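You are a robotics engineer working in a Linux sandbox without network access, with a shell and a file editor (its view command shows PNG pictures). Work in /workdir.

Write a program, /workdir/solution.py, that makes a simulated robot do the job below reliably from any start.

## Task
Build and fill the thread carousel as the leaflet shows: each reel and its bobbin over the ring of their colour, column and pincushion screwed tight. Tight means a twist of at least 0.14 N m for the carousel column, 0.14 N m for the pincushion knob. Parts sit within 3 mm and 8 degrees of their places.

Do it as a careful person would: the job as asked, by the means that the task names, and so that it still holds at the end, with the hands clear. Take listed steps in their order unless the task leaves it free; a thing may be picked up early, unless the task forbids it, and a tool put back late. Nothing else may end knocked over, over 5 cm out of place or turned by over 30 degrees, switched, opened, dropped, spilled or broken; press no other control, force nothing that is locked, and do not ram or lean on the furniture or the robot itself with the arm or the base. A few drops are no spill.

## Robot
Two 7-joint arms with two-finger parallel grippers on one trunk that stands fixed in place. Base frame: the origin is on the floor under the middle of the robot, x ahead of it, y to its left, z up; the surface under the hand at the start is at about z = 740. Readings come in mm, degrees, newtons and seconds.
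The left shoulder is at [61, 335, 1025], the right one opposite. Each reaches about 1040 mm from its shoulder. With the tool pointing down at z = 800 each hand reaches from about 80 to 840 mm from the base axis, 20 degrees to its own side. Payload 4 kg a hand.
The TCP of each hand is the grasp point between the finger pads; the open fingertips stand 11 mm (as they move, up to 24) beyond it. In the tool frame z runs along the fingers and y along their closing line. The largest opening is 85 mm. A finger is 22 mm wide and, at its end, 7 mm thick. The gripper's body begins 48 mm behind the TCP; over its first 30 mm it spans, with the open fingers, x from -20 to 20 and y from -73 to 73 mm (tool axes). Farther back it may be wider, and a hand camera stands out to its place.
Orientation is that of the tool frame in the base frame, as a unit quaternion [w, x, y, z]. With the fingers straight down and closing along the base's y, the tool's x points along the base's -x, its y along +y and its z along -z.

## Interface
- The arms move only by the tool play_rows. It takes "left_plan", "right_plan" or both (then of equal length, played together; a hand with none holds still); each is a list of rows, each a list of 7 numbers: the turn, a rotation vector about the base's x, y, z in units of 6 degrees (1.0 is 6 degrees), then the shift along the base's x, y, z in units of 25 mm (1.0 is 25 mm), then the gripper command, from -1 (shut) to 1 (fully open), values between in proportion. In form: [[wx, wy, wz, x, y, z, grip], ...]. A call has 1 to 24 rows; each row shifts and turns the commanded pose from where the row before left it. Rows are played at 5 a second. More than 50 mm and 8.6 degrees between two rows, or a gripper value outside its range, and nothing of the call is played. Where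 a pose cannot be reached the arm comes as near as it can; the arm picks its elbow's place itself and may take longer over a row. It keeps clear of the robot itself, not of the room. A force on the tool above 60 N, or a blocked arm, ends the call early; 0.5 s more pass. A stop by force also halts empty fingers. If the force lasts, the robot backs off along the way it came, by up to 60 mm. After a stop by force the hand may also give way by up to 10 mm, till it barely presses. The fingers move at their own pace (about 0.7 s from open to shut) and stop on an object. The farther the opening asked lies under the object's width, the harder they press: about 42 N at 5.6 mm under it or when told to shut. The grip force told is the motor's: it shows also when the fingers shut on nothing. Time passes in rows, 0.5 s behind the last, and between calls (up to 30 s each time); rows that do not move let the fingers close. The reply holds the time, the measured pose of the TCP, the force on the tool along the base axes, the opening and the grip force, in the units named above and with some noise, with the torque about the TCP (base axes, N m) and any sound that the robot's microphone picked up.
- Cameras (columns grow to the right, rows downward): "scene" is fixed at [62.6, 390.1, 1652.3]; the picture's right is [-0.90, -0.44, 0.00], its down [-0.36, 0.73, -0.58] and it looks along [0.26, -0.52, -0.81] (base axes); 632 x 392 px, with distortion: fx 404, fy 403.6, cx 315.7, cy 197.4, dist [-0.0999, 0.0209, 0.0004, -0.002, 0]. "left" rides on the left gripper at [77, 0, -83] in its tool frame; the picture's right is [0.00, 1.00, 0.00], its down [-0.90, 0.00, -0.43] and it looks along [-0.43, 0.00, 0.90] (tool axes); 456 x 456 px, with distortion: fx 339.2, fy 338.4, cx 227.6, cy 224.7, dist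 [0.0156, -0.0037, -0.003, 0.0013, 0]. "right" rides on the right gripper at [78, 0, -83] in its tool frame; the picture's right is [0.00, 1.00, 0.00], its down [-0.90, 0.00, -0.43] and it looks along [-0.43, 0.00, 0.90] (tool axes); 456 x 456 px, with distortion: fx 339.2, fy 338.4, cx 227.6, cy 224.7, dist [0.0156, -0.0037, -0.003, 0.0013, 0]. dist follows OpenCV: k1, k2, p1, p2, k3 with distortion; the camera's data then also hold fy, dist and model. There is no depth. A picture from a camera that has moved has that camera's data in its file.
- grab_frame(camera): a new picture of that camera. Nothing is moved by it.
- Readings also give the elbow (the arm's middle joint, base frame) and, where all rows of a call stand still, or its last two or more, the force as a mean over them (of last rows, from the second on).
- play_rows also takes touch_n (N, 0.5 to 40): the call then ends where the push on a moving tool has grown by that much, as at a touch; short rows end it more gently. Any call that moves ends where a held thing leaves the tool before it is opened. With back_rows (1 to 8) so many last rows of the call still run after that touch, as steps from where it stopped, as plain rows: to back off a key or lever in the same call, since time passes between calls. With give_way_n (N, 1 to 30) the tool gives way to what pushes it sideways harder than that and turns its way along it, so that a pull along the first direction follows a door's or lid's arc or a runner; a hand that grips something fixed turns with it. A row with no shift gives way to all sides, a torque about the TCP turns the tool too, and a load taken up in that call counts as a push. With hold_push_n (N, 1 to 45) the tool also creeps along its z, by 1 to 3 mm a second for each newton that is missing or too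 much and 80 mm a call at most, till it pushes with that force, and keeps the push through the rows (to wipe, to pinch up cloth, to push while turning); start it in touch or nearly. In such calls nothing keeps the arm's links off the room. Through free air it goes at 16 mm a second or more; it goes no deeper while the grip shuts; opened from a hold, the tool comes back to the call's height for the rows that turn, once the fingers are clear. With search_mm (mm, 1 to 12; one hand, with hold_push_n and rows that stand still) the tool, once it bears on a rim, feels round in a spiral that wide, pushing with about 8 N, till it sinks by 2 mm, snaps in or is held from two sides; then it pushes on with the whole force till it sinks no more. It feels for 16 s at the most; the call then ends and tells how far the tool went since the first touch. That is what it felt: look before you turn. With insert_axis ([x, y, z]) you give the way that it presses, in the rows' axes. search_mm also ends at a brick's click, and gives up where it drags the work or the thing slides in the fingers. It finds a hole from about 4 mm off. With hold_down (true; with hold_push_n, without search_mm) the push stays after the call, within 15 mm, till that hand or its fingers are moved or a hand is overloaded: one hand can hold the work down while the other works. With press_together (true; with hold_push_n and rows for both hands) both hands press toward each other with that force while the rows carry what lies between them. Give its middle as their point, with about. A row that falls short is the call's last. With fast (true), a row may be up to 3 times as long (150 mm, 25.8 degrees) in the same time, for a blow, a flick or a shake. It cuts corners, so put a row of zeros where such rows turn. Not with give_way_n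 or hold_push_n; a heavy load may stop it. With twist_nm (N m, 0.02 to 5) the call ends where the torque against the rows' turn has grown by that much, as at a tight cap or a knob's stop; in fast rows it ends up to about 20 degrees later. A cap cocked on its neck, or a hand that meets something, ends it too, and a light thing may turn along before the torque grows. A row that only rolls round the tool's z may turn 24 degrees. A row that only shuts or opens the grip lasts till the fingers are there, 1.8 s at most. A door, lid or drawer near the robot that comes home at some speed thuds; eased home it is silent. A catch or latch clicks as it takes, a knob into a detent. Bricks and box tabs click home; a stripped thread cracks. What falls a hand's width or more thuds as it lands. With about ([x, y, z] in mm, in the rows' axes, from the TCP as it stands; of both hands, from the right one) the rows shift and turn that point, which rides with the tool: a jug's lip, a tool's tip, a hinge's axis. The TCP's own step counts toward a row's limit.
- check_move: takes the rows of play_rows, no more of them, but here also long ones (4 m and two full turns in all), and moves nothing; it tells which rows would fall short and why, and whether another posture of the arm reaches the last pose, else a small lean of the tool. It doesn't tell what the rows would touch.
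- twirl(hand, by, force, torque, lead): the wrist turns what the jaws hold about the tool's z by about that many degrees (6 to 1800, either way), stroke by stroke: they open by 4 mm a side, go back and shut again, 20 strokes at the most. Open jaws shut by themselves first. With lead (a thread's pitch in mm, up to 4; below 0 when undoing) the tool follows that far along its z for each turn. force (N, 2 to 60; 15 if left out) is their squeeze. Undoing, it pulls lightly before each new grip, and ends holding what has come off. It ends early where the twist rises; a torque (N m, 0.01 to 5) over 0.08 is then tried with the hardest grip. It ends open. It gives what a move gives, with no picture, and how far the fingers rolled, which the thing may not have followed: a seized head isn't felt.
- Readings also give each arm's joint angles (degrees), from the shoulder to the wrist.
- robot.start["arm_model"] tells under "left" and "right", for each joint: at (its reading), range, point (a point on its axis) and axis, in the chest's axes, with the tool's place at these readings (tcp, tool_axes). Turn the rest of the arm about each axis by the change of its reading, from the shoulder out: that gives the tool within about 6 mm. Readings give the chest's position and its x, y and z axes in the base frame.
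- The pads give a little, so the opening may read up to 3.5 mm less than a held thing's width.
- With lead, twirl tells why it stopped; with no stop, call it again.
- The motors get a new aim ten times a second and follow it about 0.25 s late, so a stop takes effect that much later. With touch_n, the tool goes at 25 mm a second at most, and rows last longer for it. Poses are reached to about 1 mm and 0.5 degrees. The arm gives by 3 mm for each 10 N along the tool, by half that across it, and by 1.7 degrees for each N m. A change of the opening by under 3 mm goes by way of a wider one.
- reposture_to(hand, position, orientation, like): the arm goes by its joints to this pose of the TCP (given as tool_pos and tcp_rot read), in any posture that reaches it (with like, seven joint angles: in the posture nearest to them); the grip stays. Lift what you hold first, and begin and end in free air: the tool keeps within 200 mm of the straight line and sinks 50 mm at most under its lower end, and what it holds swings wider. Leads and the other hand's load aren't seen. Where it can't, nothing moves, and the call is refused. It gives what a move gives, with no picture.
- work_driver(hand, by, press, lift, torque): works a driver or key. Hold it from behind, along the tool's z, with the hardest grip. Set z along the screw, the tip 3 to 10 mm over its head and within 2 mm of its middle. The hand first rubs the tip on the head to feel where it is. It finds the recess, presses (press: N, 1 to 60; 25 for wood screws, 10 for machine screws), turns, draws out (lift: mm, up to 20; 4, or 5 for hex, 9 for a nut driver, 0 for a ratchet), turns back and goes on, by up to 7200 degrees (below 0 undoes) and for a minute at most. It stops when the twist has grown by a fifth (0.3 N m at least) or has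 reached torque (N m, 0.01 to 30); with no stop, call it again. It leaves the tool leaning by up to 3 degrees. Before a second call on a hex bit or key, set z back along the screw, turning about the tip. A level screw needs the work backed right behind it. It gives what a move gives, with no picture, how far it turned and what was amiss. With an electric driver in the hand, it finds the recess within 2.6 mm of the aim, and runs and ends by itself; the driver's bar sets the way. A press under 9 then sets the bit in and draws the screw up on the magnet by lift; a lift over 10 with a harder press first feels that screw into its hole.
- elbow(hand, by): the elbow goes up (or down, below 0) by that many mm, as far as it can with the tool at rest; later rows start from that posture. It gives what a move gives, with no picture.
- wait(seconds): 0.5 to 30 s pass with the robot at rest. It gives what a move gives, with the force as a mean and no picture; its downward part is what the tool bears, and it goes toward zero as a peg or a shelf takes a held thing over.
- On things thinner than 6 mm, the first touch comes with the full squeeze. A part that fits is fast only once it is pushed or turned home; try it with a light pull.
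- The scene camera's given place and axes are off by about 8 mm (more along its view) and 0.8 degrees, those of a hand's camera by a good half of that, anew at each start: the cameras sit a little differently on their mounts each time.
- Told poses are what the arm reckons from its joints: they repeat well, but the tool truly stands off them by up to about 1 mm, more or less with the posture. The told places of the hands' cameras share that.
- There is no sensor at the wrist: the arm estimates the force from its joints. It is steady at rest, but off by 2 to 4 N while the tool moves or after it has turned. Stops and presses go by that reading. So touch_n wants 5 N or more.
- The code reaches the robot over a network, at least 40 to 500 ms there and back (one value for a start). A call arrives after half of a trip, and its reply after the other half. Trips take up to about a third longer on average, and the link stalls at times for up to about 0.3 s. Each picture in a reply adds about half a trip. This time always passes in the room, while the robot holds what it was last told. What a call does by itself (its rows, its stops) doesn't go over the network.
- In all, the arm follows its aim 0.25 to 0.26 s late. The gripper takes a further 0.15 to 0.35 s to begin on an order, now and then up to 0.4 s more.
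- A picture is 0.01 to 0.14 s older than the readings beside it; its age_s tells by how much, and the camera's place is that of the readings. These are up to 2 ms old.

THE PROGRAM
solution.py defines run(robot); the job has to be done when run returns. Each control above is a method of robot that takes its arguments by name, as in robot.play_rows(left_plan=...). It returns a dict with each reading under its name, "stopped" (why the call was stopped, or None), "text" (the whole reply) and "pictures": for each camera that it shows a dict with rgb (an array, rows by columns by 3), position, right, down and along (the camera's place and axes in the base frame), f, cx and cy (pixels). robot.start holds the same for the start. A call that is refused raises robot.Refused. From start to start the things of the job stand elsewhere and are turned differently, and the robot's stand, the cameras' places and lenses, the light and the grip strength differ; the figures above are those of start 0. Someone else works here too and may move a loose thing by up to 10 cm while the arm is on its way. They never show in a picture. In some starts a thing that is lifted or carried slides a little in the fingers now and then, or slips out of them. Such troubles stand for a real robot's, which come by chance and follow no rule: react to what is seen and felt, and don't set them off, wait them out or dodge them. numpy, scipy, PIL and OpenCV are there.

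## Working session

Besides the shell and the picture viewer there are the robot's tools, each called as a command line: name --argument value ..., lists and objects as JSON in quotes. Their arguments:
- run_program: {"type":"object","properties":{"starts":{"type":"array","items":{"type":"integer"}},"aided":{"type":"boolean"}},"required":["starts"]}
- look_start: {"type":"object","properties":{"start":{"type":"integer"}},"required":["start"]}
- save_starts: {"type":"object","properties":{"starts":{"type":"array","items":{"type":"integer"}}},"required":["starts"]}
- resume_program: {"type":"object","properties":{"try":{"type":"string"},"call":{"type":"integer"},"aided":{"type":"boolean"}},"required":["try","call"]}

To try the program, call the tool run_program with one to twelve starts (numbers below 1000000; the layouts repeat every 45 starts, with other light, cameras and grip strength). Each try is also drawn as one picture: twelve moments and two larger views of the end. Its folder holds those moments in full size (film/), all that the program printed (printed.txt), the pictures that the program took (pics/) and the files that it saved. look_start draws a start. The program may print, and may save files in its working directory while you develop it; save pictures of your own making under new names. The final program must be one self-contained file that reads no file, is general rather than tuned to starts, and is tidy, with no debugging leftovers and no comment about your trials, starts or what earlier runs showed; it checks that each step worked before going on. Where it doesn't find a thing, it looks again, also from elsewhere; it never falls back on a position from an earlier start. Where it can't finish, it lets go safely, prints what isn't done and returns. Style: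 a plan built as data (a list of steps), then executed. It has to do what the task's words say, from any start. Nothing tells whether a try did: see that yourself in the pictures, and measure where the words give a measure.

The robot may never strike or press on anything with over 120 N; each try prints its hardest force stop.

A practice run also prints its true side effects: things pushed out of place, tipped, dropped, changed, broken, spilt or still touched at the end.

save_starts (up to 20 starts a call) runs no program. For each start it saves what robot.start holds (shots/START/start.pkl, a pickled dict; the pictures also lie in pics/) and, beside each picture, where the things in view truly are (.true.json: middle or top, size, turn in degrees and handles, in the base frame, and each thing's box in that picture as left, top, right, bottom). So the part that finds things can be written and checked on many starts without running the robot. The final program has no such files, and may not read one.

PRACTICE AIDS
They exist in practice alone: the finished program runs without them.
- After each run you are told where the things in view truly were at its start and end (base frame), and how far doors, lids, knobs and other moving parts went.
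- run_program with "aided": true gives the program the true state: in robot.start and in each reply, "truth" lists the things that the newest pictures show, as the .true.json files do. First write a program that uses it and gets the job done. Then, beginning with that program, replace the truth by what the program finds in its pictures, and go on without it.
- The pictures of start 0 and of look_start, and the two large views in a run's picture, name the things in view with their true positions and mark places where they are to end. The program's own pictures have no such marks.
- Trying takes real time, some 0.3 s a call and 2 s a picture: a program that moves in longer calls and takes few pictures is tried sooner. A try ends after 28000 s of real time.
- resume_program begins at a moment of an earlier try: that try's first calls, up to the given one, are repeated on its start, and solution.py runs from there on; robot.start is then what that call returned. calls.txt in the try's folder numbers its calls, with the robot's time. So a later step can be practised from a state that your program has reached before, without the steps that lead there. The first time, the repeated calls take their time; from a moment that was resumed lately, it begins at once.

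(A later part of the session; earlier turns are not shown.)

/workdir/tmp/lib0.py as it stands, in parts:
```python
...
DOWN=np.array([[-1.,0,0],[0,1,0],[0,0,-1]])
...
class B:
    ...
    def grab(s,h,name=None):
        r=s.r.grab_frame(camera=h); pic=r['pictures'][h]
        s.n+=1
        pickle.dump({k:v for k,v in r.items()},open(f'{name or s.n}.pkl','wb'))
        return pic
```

run_program --starts '[0]' --aided true

```text
start 0: the program ran to its end; ended at 18 s after 25 calls; force stops 0; side effects: none; picture: runs/005_start0/film.png
truly, at the start (base frame, mm): carousel foot middle [404.0, -57.0, 774.0], turned -179.0 degrees; nylon bearing washer middle [245.0, -86.0, 742.0], turned 61.0 degrees; large carousel tier middle [291.0, 152.0, 764.0], turned 22.0 degrees; small carousel tier middle [523.0, 255.0, 765.0], turned 169.0 degrees; wooden reel peg middle [509.0, -233.0, 791.0], turned -90.0 degrees; cotton reel middle [327.0, -501.0, 767.0], turned -86.0 degrees; steel bobbin middle [477.0, -320.0, 755.0], turned 92.0 degrees; wooden reel peg middle [509.0, -293.0, 791.0], turned -90.0 degrees; cotton reel middle [294.0, -226.0, 776.0], turned 126.0 degrees; steel bobbin middle [474.0, -373.0, 755.0], turned -62.0 degrees; wooden reel peg middle [509.0, -353.0, 791.0], turned -90.0 degrees; cotton reel middle [228.0, -459.0, 767.0], turned 48.0 degrees; steel bobbin middle [571.0, 3.0, 746.0], turned -107.0 degrees; wooden reel peg middle [509.0, -413.0, 791.0], turned -90.0 degrees; cotton reel middle [443.0, -172.0, 767.0], turned 51.0 degrees; steel bobbin middle [470.0, -241.0, 755.0], turned -88.0 degrees
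truly, at the end (base frame, mm): carousel foot middle [404.0, -57.0, 774.0], turned -179.0 degrees; nylon bearing washer middle [245.0, -86.0, 742.0], turned 61.0 degrees; large carousel tier middle [291.0, 152.0, 764.0], turned 22.0 degrees; small carousel tier middle [523.0, 255.0, 765.0], turned 169.0 degrees; wooden reel peg middle [509.0, -233.0, 791.0], turned -90.0 degrees; cotton reel middle [327.0, -501.0, 767.0], turned -86.0 degrees; steel bobbin middle [477.0, -320.0, 755.0], turned 92.0 degrees; wooden reel peg middle [509.0, -293.0, 791.0], turned -90.0 degrees; cotton reel middle [294.0, -226.0, 776.0], turned 126.0 degrees; steel bobbin middle [474.0, -373.0, 755.0], turned -62.0 degrees; wooden reel peg middle [509.0, -353.0, 791.0], turned -90.0 degrees; cotton reel middle [228.0, -459.0, 767.0], turned 48.0 degrees; steel bobbin middle [571.0, 3.0, 746.0], turned -107.0 degrees; wooden reel peg middle [509.0, -413.0, 791.0], turned -90.0 degrees; cotton reel middle [443.0, -172.0, 767.0], turned 51.0 degrees; steel bobbin middle [470.0, -241.0, 755.0], turned -88.0 degrees
, 'right_joint angles', 'right_elbow', "right joints allow a turn about the tool's z of", 'chest position', 'chest axes', 'truth', 'pictures']) dict_keys([]) 1.23091721534729
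[{"name": "carousel foot", "centre": [404.0, -57.0, 774.0], "size": [150.0, 150.0, 68.0], "yaw": -179.0, "tilt": 0, "foot_top_z": [740.0, 808.0]}, {"name": "nylon bearing washer", "centre": [245.0, -86.0, 742.0], "size": [32.0, 32.0, 5.0], "yaw": 61.0, "tilt": 0, "foot_top_z": [740.0, 745.0]}, {"name": "large carousel tier", "centre": [291.0, 152.0, 764.0], "size": [164.0, 164.0, 30.0], "yaw": 22.0, "tilt": 0, "foot_top_z": [749.0, 779.0]}, {"name": "small carousel tier", "centre": [523.0, 255.0, 765.0], "size": [88.0, 88.0, 32.0], "yaw": 169.0, "tilt": 12, "foot_top_z": [738.0, 791.0]}, {"name": "wooden reel peg", "centre": [509.0, -233.0, 791.0], "size": [6.0, 6.0, 84.0], "yaw": -90.0, "tilt": 0, "foot_top_z": [749.0, 833.0]}, {"name": "cotton reel", "centre": [327.0, -501.0, 767.0], "size": [30.0, 30.0, 54.0], "yaw": -86.0, "tilt": 0, "foot_top_z": [740.0, 794.0]}, {"name": "steel bobbin", "centre": [477.0, -320.0, 755.0], "size": [20.0, 20.0, 12.0], "yaw": 92.0, "tilt": 0, "foot_top_z": [749.0, 760.0]}, {"name": "wooden reel peg", "centre": [509.0, -293.0, 791.0], "size": [6.0, 6.0, 84.0], "yaw": -90.0, "tilt": 0, "foot_top_z": [749.0, 833.0]}, {"name": "cotton reel", "centre": [294.0, -226.0, 776.0], "size": [30.0, 30.0, 54.0], "yaw": 126.0, "tilt": 0, "foot_top_z": [749.0, 803.0]}, {"name": "steel bobbin", "centre": [474.0, -373.0, 755.0], "size": [20.0, 20.0, 12.0], "yaw": -62.0, "tilt": 0, "foot_top_z": [749.0, 760.0]}, {"name": "wooden reel peg", "centre": [509.0, -353.0, 791.0], "size": [6.0, 6.0, 84.0], "yaw": -90.0, "tilt": 0, "foot_top_z": [749.0, 833.0]}, {"name": "cotton reel", "centre": [228.0, -459.0, 767.0], "size": [30.0, 30.0, 54.0], "yaw": 48.0, "tilt": 0, "foot_top_z": [740.0, 794.0]}, {"name": "steel bobbin", "centre": [571.0, 3.0, 746.0], "size":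 [20.0, 20.0, 12.0], "yaw": -107.0, "tilt": 0, "foot_top_z": [740.0, 751.0]}, {"name": "wooden reel peg", "centre": [509.0, -413.0, 791.0], "size": [6.0, 6.0, 84.0], "yaw": -90.0, "tilt": 0, "foot_top_z": [749.0, 833.0]}, {"name": "cotton reel", "centre": [443.0, -172.0, 767.0], "size": [30.0, 30.0, 54.0], "yaw": 51.0, "tilt": 0, "foot_top_z": [740.0, 794.0]}, {"name": "steel bobbin", "centre": [470.0, -241.0, 755.0], "size": [20.0, 20.0, 12.0], "yaw": -88.0, "tilt": 0, "foot_top_z": [749.0, 760.0]}]
33.457414388656616
```

```bash
cd /workdir; ls -R runs/005_start0 | head -80; cut -c1-600 runs/005_start0/printed.txt | sed -n 2,32p; cat runs/005_start0/calls.txt | head
```

```text
runs/005_start0:
1.pkl
10.pkl
11.pkl
12.pkl
2.pkl
3.pkl
4.pkl
5.pkl
6.pkl
7.pkl
8.pkl
9.pkl
calls.txt
film
film.png
pics
printed.txt
solution.py

runs/005_start0/film:
00_0s.png
01_0s.png
02_5s.png
03_5s.png
04_5s.png
05_10s.png
06_10s.png
07_16s.png
08_16s.png
09_16s.png
10_18s.png
11_18s.png

runs/005_start0/pics:
000_left.json
000_left.png
000_right.json
000_right.png
000_scene.json
000_scene.png
002_right.json
002_right.png
004_right.json
004_right.png
006_right.json
006_right.png
009_right.json
009_right.png
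011_right.json
011_right.png
013_right.json
013_right.png
015_right.json
015_right.png
018_right.json
018_right.png
020_right.json
020_right.png
023_left.json
023_left.png
026_left.json
026_left.png
028_left.json
028_left.png
time_s: 1.2
left_tool_pos: [531.3, 116.7, 996.8]
left_tcp_rot: [0.0, -0.001, 1.0, 0.001]
left_force: [-0.2, 0.1, 1.5]
left_ft_torque: [-0.29, -0.05, 0.05]
left_finger_gap: 85.3
left_grasp_force: 0.0
left_joint angles: [5.8, 34.5, -33.5, 73.5, 18.8, 77.3, 141.3]
left_elbow: [294.9, 313.0, 1373.1]
right_tool_pos: [479.5, -450.1, 1000.5]
right_tcp_rot: [0.175, 0.0, 0.985, 0.002]
right_force: [0.6, -0.3, -0.2]
right_ft_torque: [0.11, 0.04, 0.04]
right_finger_gap: 85.3
right_grasp_force: 0.1
right_joint angles: [28.9, 11.6, 59.9, 111.8, -27.4, 47.6, -135.0]
right_elbow: [143.0, -293.9, 1436.0]
right joints allow a turn about the tool's z of: [80.0, -330.0]
chest position: [-0.1, 0.1, 1024.9]
chest axes: [[1.0, 0.0, 0.0], [0.0, 1.0, 0.0], [0.0, 0.0, 1.0]] dict_keys(['stopped', 'text', 'time_s', 'left_tool_pos', 'left_tcp_rot', 'left_force', 'left_ft_torque', 'left_finger_gap', 'left_grasp_force', 'left_joint angles', 'left_elbow', 'right_tool_pos', 'right_tcp_rot', 'right_force', 'right_ft_torque', 'right_finger_gap', 'right_grasp_force', 'right_joint angles', 'right_elbow', "right joints allow a turn about the tool's z of", 'chest position', 'chest axes', 'truth', 'pictures']) dict_keys([]) 1.23091721534729
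[{"name": "carousel foot", "centre": [404.0, -57.0, 774.0], "size": [150.0, 150.0, 68.0], "yaw": -179.0, "tilt": 0, "foot_top_z": [740.0, 808.0]}, {"name": "nylon bearing washer", "centre": [245.0, -86.0, 742.0], "size": [32.0, 32.0, 5.0], "yaw": 61.0, "tilt": 0, "foot_top_z": [740.0, 745.0]}, {"name": "large carousel tier", "centre": [291.0, 152.0, 764.0], "size": [164.0, 164.0, 30.0], "yaw": 22.0, "tilt": 0, "foot_top_z": [749.0, 779.0]}, {"name": "small carousel tier", "centre": [523.0, 255.0, 765.0], "size": [88.0, 88.0, 32.0], "yaw": 169.0, "tilt": 12, "foot_top_z": [738.0, 791.0]}, {"nam
33.457414388656616
1 1.2 s play_rows
2 1.2 s grab_frame
3 2.4 s play_rows
4 2.5 s grab_frame
5 3.5 s play_rows
6 3.5 s grab_frame
7 5.2 s play_rows
8 5.3 s grab_frame
9 6.4 s play_rows
10 6.5 s grab_frame
```

View /workdir/runs/005_start0/film.png

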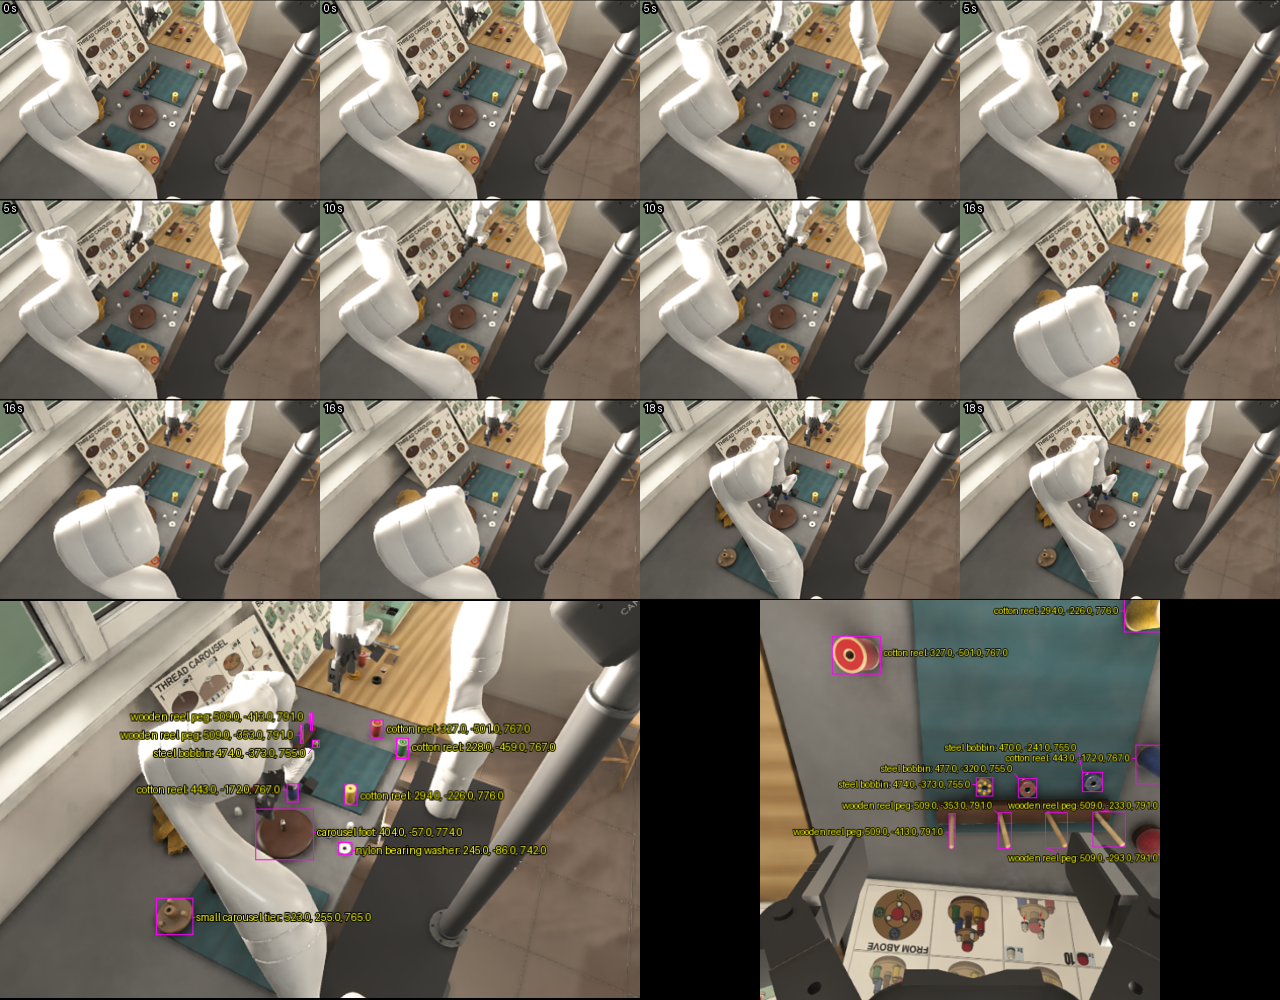

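```bash
cd /workdir; cat > tmp/mo.py <<'E'
import sys,cv2,numpy as np
# usage: mo.py out cols scale rot files...
out,cols,sc,rot=sys.argv[1],int(sys.argv[2]),float(sys.argv[3]),int(sys.argv[4])
ims=[]
for f in sys.argv[5:]:
    im=cv2.imread(f)
    if rot: im=im[::-1,::-1].copy()
    im=cv2.resize(im,None,fx=sc,fy=sc,interpolation=cv2.INTER_CUBIC if sc>=1 else cv2.INTER_AREA)
    cv2.putText(im,f.split('/')[-1][:-4],(3,14),0,0.45,(0,255,255),1)
    ims.append(im)
H=max(i.shape[0] for i in ims);W=max(i.shape[1] for i in ims)
ims=[cv2.copyMakeBorder(i,0,H-i.shape[0],0,W-i.shape[1],0) for i in ims]
while len(ims)%cols: ims.append(np.zeros_like(ims[0]))
cv2.imwrite(out,np.vstack([np.hstack(ims[i:i+cols]) for i in range(0,len(ims),cols)]))
E
P=runs/005_start0/pics; python3 tmp/mo.py tmp/a.png 2 1.6 1 $P/002_right.png $P/006_right.png $P/009_right.png $P/011_right.png;  python3 tmp/mo.py tmp/b.png 2 1.6 1 $P/013_right.png $P/015_right.png $P/018_right.png $P/020_right.png
```

```text
(no output)
```

View /workdir/tmp/a.png

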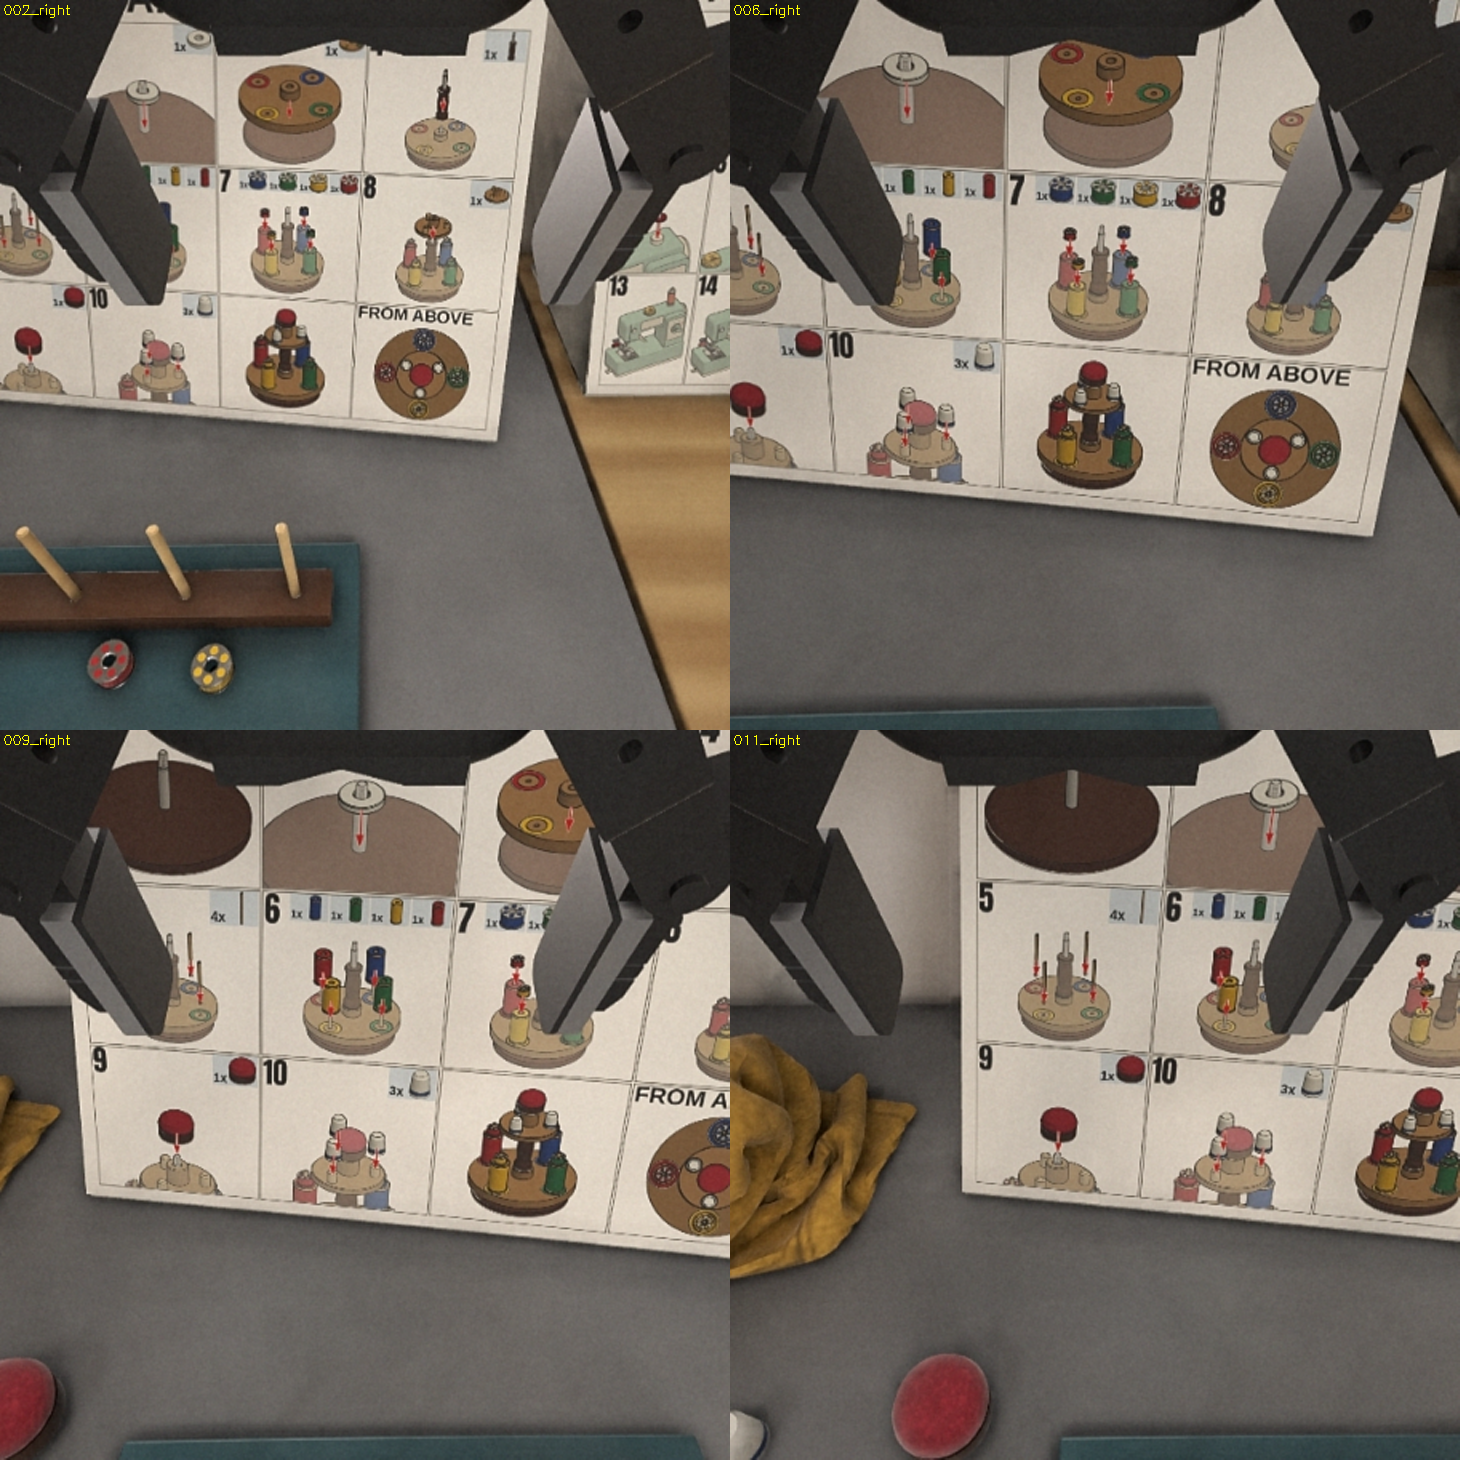

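View /workdir/tmp/b.png

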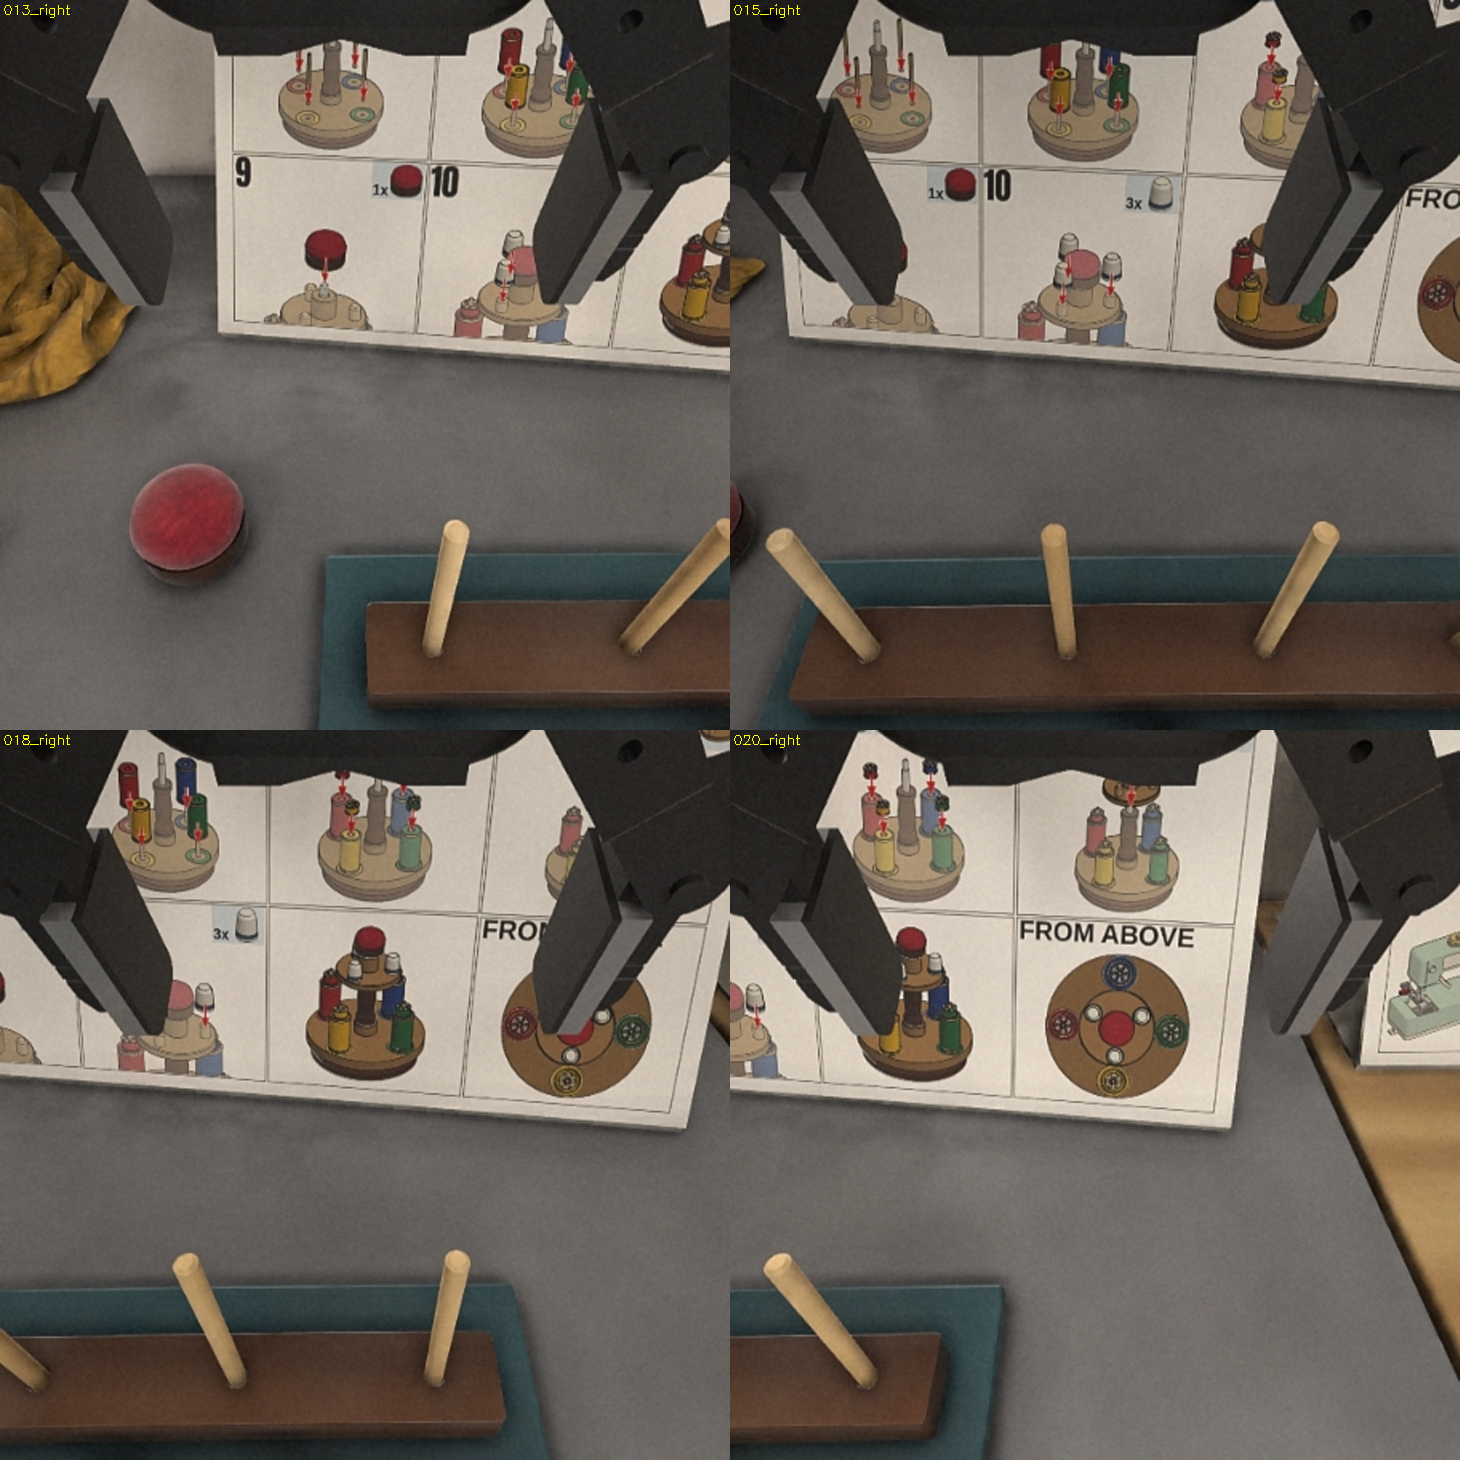

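```bash
cd /workdir; P=runs/005_start0/pics; python3 tmp/mo.py tmp/a.png 2 1.6 1 $P/023_left.png $P/026_left.png $P/028_left.png $P/004_right.png
```

```text
(no output)
```

View /workdir/tmp/a.png

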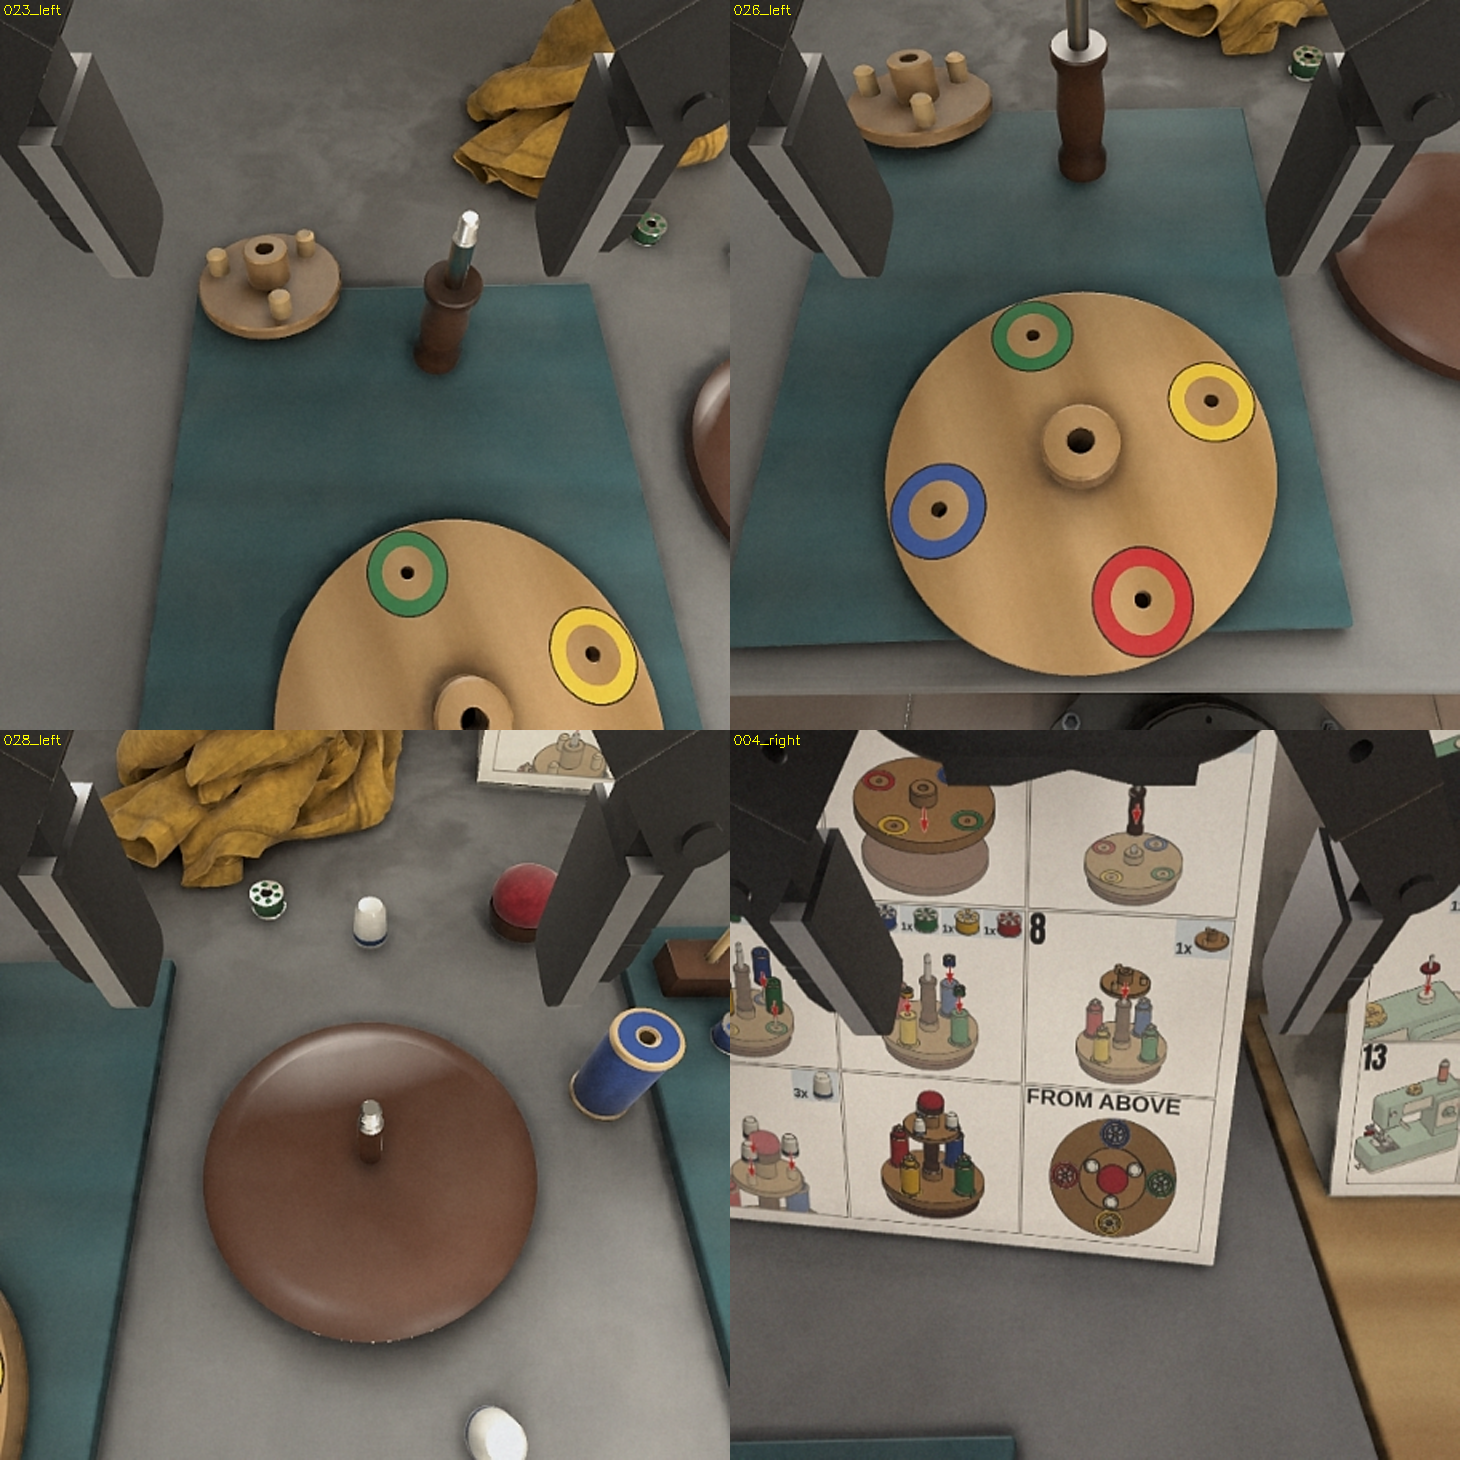

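```bash
cd /workdir; cat > tmp/tab2.py <<'E'
import json,collections
for s in range(45):
    seen={}
    for c in ('scene','left','right'):
        for t in json.load(open(f'shots/{s}/pics/000_{c}.true.json'))['things']:
            seen[(t['name'],tuple(t['centre']))]=t
    T=list(seen.values())
    f=[t for t in T if t['name']=='carousel foot'][0]['centre']
    pg=[t['centre'] for t in T if 'peg' in t['name']]
    lt=[t for t in T if 'large' in t['name']][0]['centre']
    st=[t for t in T if 'small' in t['name']]
    print(s,'F',int(f[0]),int(f[1]),'P',int(pg[0][0]),int(max(p[1] for p in pg)),'L',int(lt[0]),int(lt[1]),'S',*([int(st[0]['centre'][0]),int(st[0]['centre'][1]),st[0]['tilt']] if st else []),'|',*[f"{t['name'].split()[-1]}({int(t['centre'][0])},{int(t['centre'][1])},{int(t['centre'][2])})t{t['tilt']}" for t in T if t['tilt'] and 'tier' not in t['name']])
E
python3 tmp/tab2.py
cat > tmp/mont.py <<'E'
import pickle, cv2, numpy as np, json,sys
L=list(map(int,sys.argv[1:]))
ims=[]
for s in L:
    st=pickle.load(open(f'shots/{s}/start.pkl','rb'))
    im=st['pictures']['scene']['rgb'][:,:,::-1].copy()
    cv2.putText(im,str(s),(5,25),0,0.9,(0,255,255),2)
    ims.append(im)
cv2.imwrite(f'tmp/a.png',np.vstack([np.hstack(ims[i:i+3]) for i in range(0,len(ims),3)]))
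E
python3 tmp/mont.py 8 9 10 11 12 13 14 15 16 17 18 19
```

```text
0 F 404 -57 P 509 -233 L 291 152 S 523 255 12 |
1 F 633 108 P 659 -33 L 447 422 S 681 492 0 | bobbin(391,-154,751)t42
2 F 570 18 P 659 -133 L 473 262 S 515 461 0 | reel(502,-391,755)t90
3 F 463 20 P 559 -133 L 345 356 S 549 413 8 | washer(606,-260,748)t22
4 F 493 21 P 609 -133 L 421 326 S 642 365 10 | reel(675,201,755)t90
5 F 465 21 P 509 -133 L 317 302 S 523 401 10 |
6 F 535 -16 P 609 -183 L 400 314 S 625 319 0 | reel(647,-101,755)t90 bobbin(542,-142,751)t42
7 F 478 25 P 559 -133 L 362 320 S 539 395 12 | bobbin(363,-82,750)t90
8 F 587 73 P 659 -83 L 469 379 S 661 449 11 | reel(746,-171,755)t90
9 F 631 93 P 709 -83 L 513 345 S 709 427 0 | reel(696,-12,755)t90 bobbin(511,-32,750)t90 bobbin(501,-305,751)t38
10 F 381 -23 P 509 -183 L 308 232 S 503 375 7 | reel(617,-112,755)t90
11 F 413 29 P 509 -133 L 296 337 S 478 420 8 | bobbin(366,-355,751)t38 reel(468,-61,755)t90
12 F 581 -64 P 609 -233 L 455 289 S 629 289 0 | reel(696,-316,755)t90 bobbin(659,-389,750)t90
13 F 421 162 P 609 17 L 383 459 S 661 527 8 |
14 F 499 35 P 559 -133 L 372 304 S 588 358 0 | bobbin(295,-83,750)t90 reel(398,-48,755)t90
15 F 532 122 P 609 -33 L 412 334 S 620 435 0 | reel(637,39,755)t90
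16 F 438 41 P 509 -133 L 316 355 S 256 146 0 | washer(240,-345,749)t24 bobbin(395,-355,751)t39
17 F 560 -101 P 559 -233 L 385 184 S 598 291 11 | bobbin(331,-191,751)t40 reel(632,-227,755)t90 bobbin(406,-189,750)t32
18 F 548 162 P 609 17 L 425 397 S 672 524 8 | bobbin(338,-26,750)t33
19 F 371 -31 P 509 -183 L 270 290 S 480 337 0 |
20 F 606 125 P 659 -33 L 444 415 S 704 484 11 |
21 F 517 -33 P 559 -183 L 340 217 S 547 420 0 |
22 F 449 127 P 659 -33 L 448 398 S 657 499 11 | reel(634,47,755)t90
23 F 368 30 P 509 -133 L 290 267 S 532 381 10 | reel(481,-395,755)t90
24 F 563 -38 P 659 -183 L 480 253 S 646 360 9 | washer(411,-411,747)t18
25 F 455 62 P 609 -83 L 425 367 S 611 472 7 | washer(344,-275,750)t31
26 F 551 169 P 609 17 L 413 427 S 604 523 0 | bobbin(469,59,751)t40
27 F 520 179 P 609 17 L 388 404 S 687 481 0 | reel(689,-81,755)t90
28 F 375 -26 P 559 -183 L 411 296 S 619 322 9 | bobbin(605,-166,750)t35 bobbin(565,-405,751)t37
29 F 598 106 P 659 -33 L 464 392 S 686 470 11 | bobbin(440,9,751)t38
30 F 391 91 P 609 -83 L 420 383 S 703 495 0 | reel(365,-21,755)t90
31 F 595 214 P 659 67 L 480 480 S 685 506 0 | bobbin(399,-155,751)t36
32 F 532 72 P 609 -83 L 456 327 S 697 350 7 | bobbin(548,193,751)t38
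33 F 499 14 P 559 -133 L 381 304 S 598 413 8 | reel(629,-134,755)t90
34 F 510 -11 P 559 -183 L 338 256 S | bobbin(506,-141,751)t37
35 F 466 -33 P 559 -183 L 357 263 S 596 320 0 | reel(554,-432,755)t90 bobbin(622,-190,746)t180
36 F 432 22 P 509 -133 L 290 225 S 531 369 0 | reel(293,-59,755)t90
37 F 470 -30 P 609 -183 L 436 308 S 626 326 0 | bobbin(616,-130,750)t90 bobbin(526,-404,751)t42 reel(611,-443,755)t90
38 F 482 -78 P 559 -233 L 344 166 S 632 351 0 |
39 F 491 -70 P 559 -233 L 351 225 S 622 288 7 | reel(312,-155,755)t90
40 F 476 -13 P 559 -183 L 347 289 S 320 67 6 | washer(600,-329,750)t30
41 F 591 42 P 659 -133 L 460 261 S 689 422 7 | reel(623,-69,755)t90
42 F 448 -96 P 559 -233 L 356 129 S 583 225 0 | bobbin(288,-367,750)t32
43 F 526 82 P 608 -88 L 412 310 S 673 426 8 | reel(639,-9,755)t90
44 F 533 73 P 659 -83 L 457 370 S 646 426 0 | washer(705,-188,749)t23
```

View /workdir/tmp/a.png

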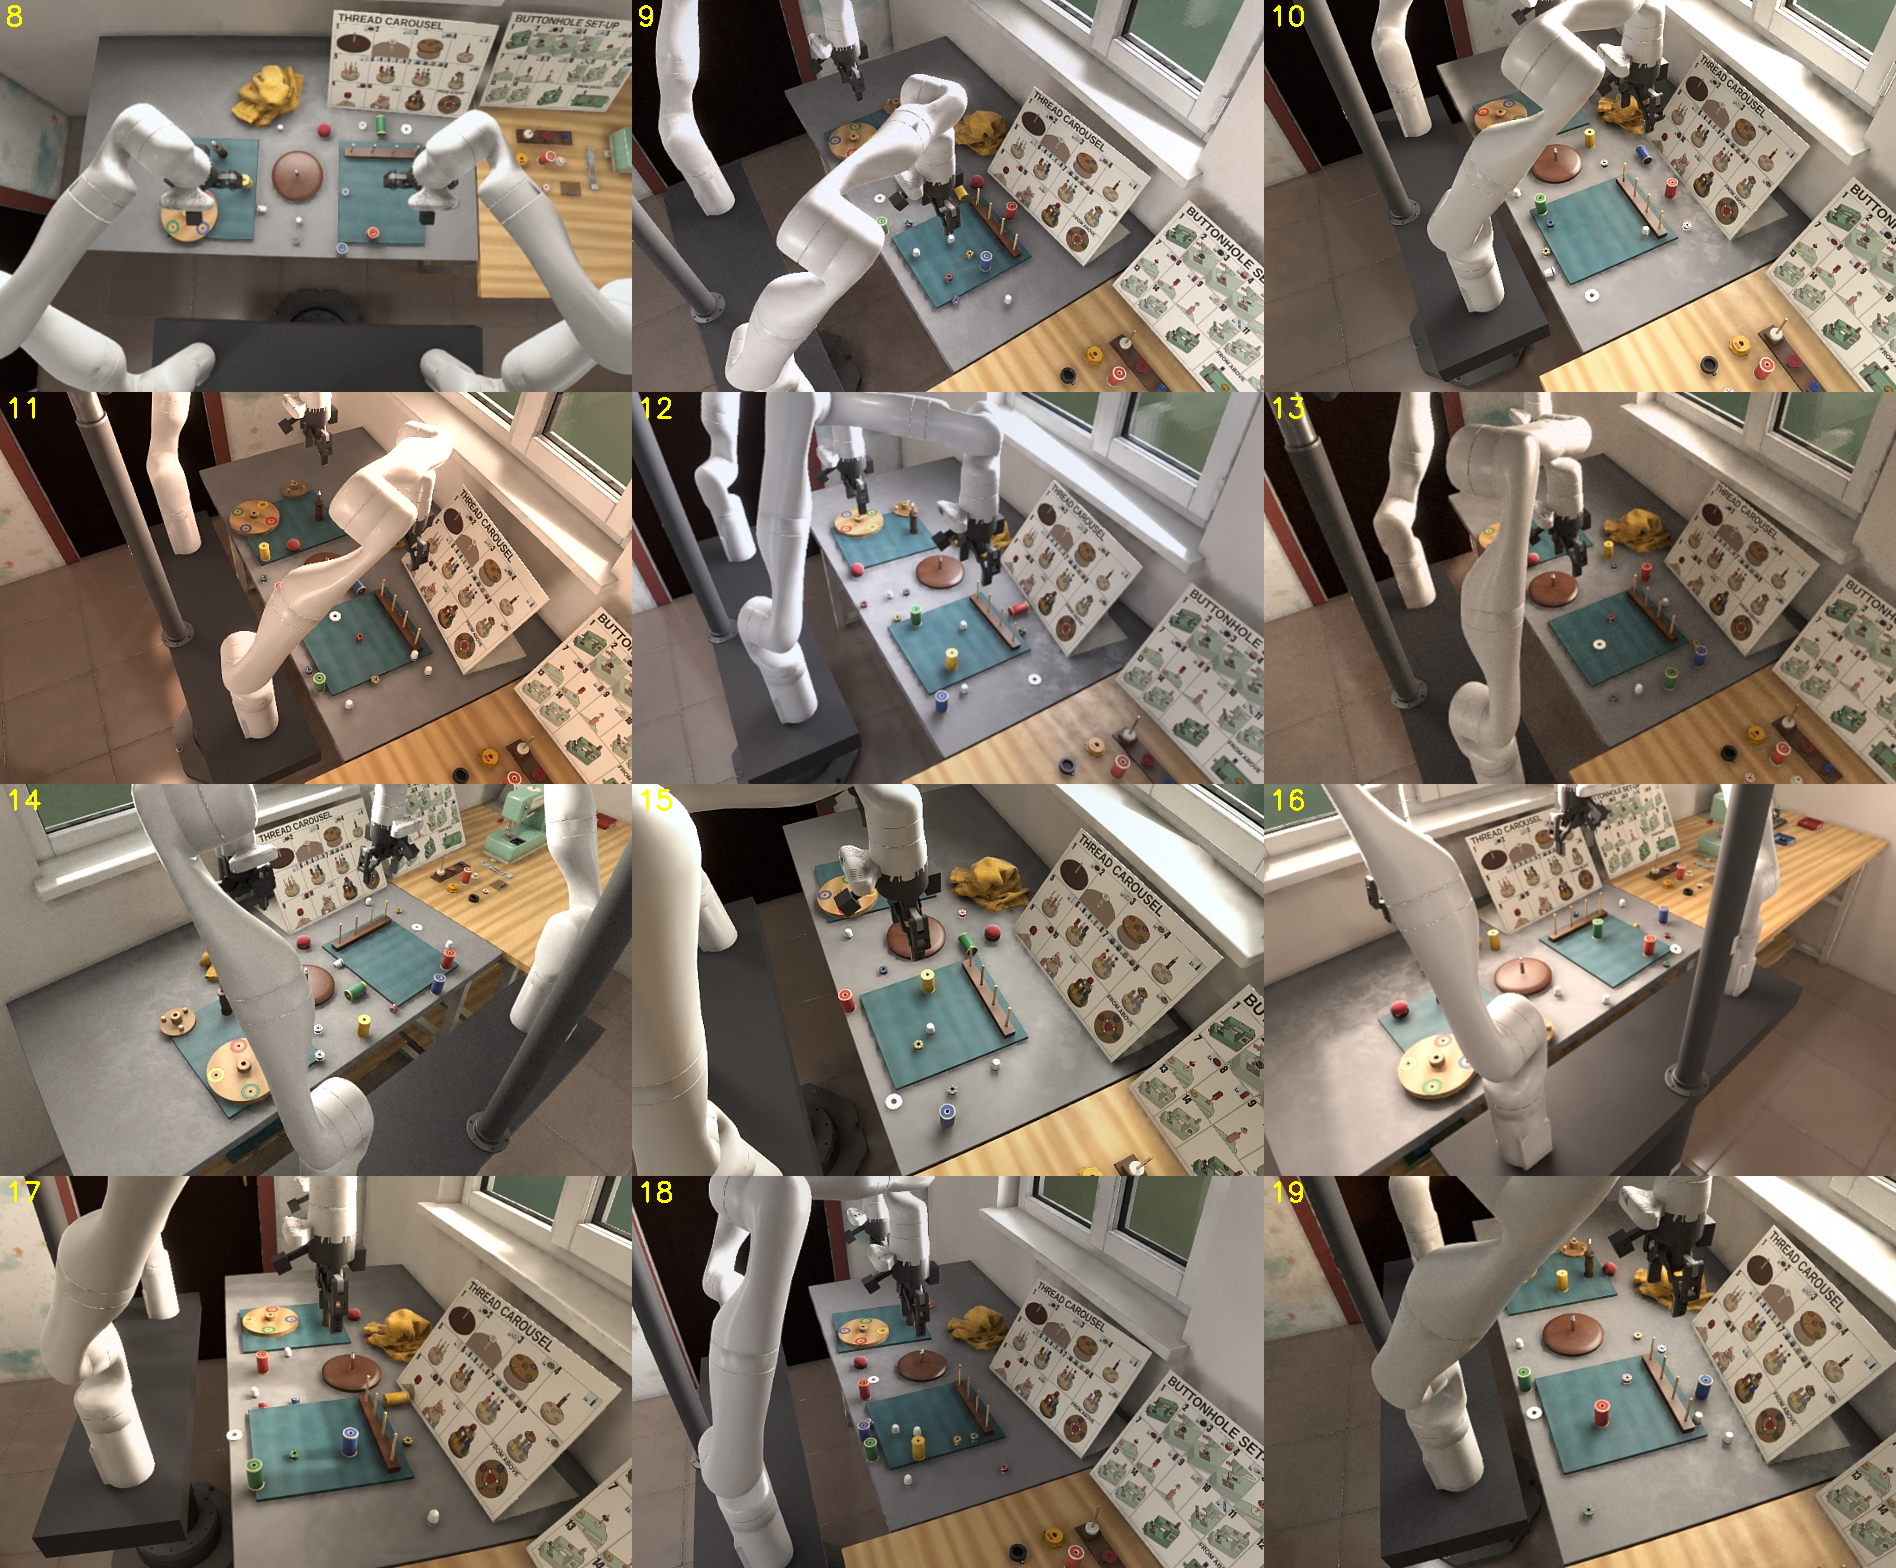

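```bash
cd /workdir; python3 -c "import torch" ; python3 -c "import sklearn"; python3 -c "import numba"; python3 -c "import matplotlib; print('mpl')"; python3 -c "import mujoco"; which gcc g++ cc; pip list 2>/dev/null | head -40; df -h . | tail -1
cat >> tmp/lib0.py <<'E'
    def both(s,pl,pr,Rl=None,Rr=None):
        rows={};T={'left':(pl,Rl),'right':(pr,Rr)};D={}
        n=1
        for h,(p,R) in T.items():
            p=np.array(p,float);R=s.R[h] if R is None else R
            d=p-s.p[h]; w=Rot.from_matrix(R@s.R[h].T).as_rotvec(degrees=True)
            n=int(max(n,np.ceil(np.linalg.norm(d)/45),np.ceil(np.linalg.norm(w)/8)));D[h]=(w,d)
            s.p[h]=p;s.R[h]=R
        rows={h+'_plan':[list(map(float,[*(w/6/n),*(d/25/n),s.g[h]]))]*n+[[0,0,0,0,0,0,s.g[h]]] for h,(w,d) in D.items()}
        s.last=s.r.play_rows(**rows); return s.last
E
cat > tmp/e2.py <<'E'
def run(robot):
    b=B(robot)
    t=time.time()
    for x,k in [(310,0),(490,0),(660,0),(660,1),(490,1),(310,1)]:
        r=b.both([x,(150,430)[k],1010],[x,(-400,-130)[k],1010],DOWN,DOWN)
        print(r['stopped'],r['left_tool_pos'],r['right_tool_pos'],r['left_joint angles'],r['right_joint angles'],r['left_elbow'],r['right_elbow'])
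        b.grab('left');b.grab('right')
    print(time.time()-t)
E
cat tmp/lib0.py tmp/e2.py > solution.py
```

```text
/dev/vda        252G  1.6G   80G   2% /
Traceback (most recent call last):
  File "<string>", line 1, in <module>
    import torch
ModuleNotFoundError: No module named 'torch'
Traceback (most recent call last):
  File "<string>", line 1, in <module>
    import sklearn
ModuleNotFoundError: No module named 'sklearn'
Traceback (most recent call last):
  File "<string>", line 1, in <module>
    import numba
ModuleNotFoundError: No module named 'numba'
Traceback (most recent call last):
  File "<string>", line 1, in <module>
    import matplotlib; print('mpl')
    ^^^^^^^^^^^^^^^^^
ModuleNotFoundError: No module named 'matplotlib'
which: no gcc in (/usr/local/sbin:/usr/local/bin:/usr/sbin:/usr/bin:/sbin:/bin)
which: no g++ in (/usr/local/sbin:/usr/local/bin:/usr/sbin:/usr/bin:/sbin:/bin)
which: no cc in (/usr/local/sbin:/usr/local/bin:/usr/sbin:/usr/bin:/sbin:/bin)
```

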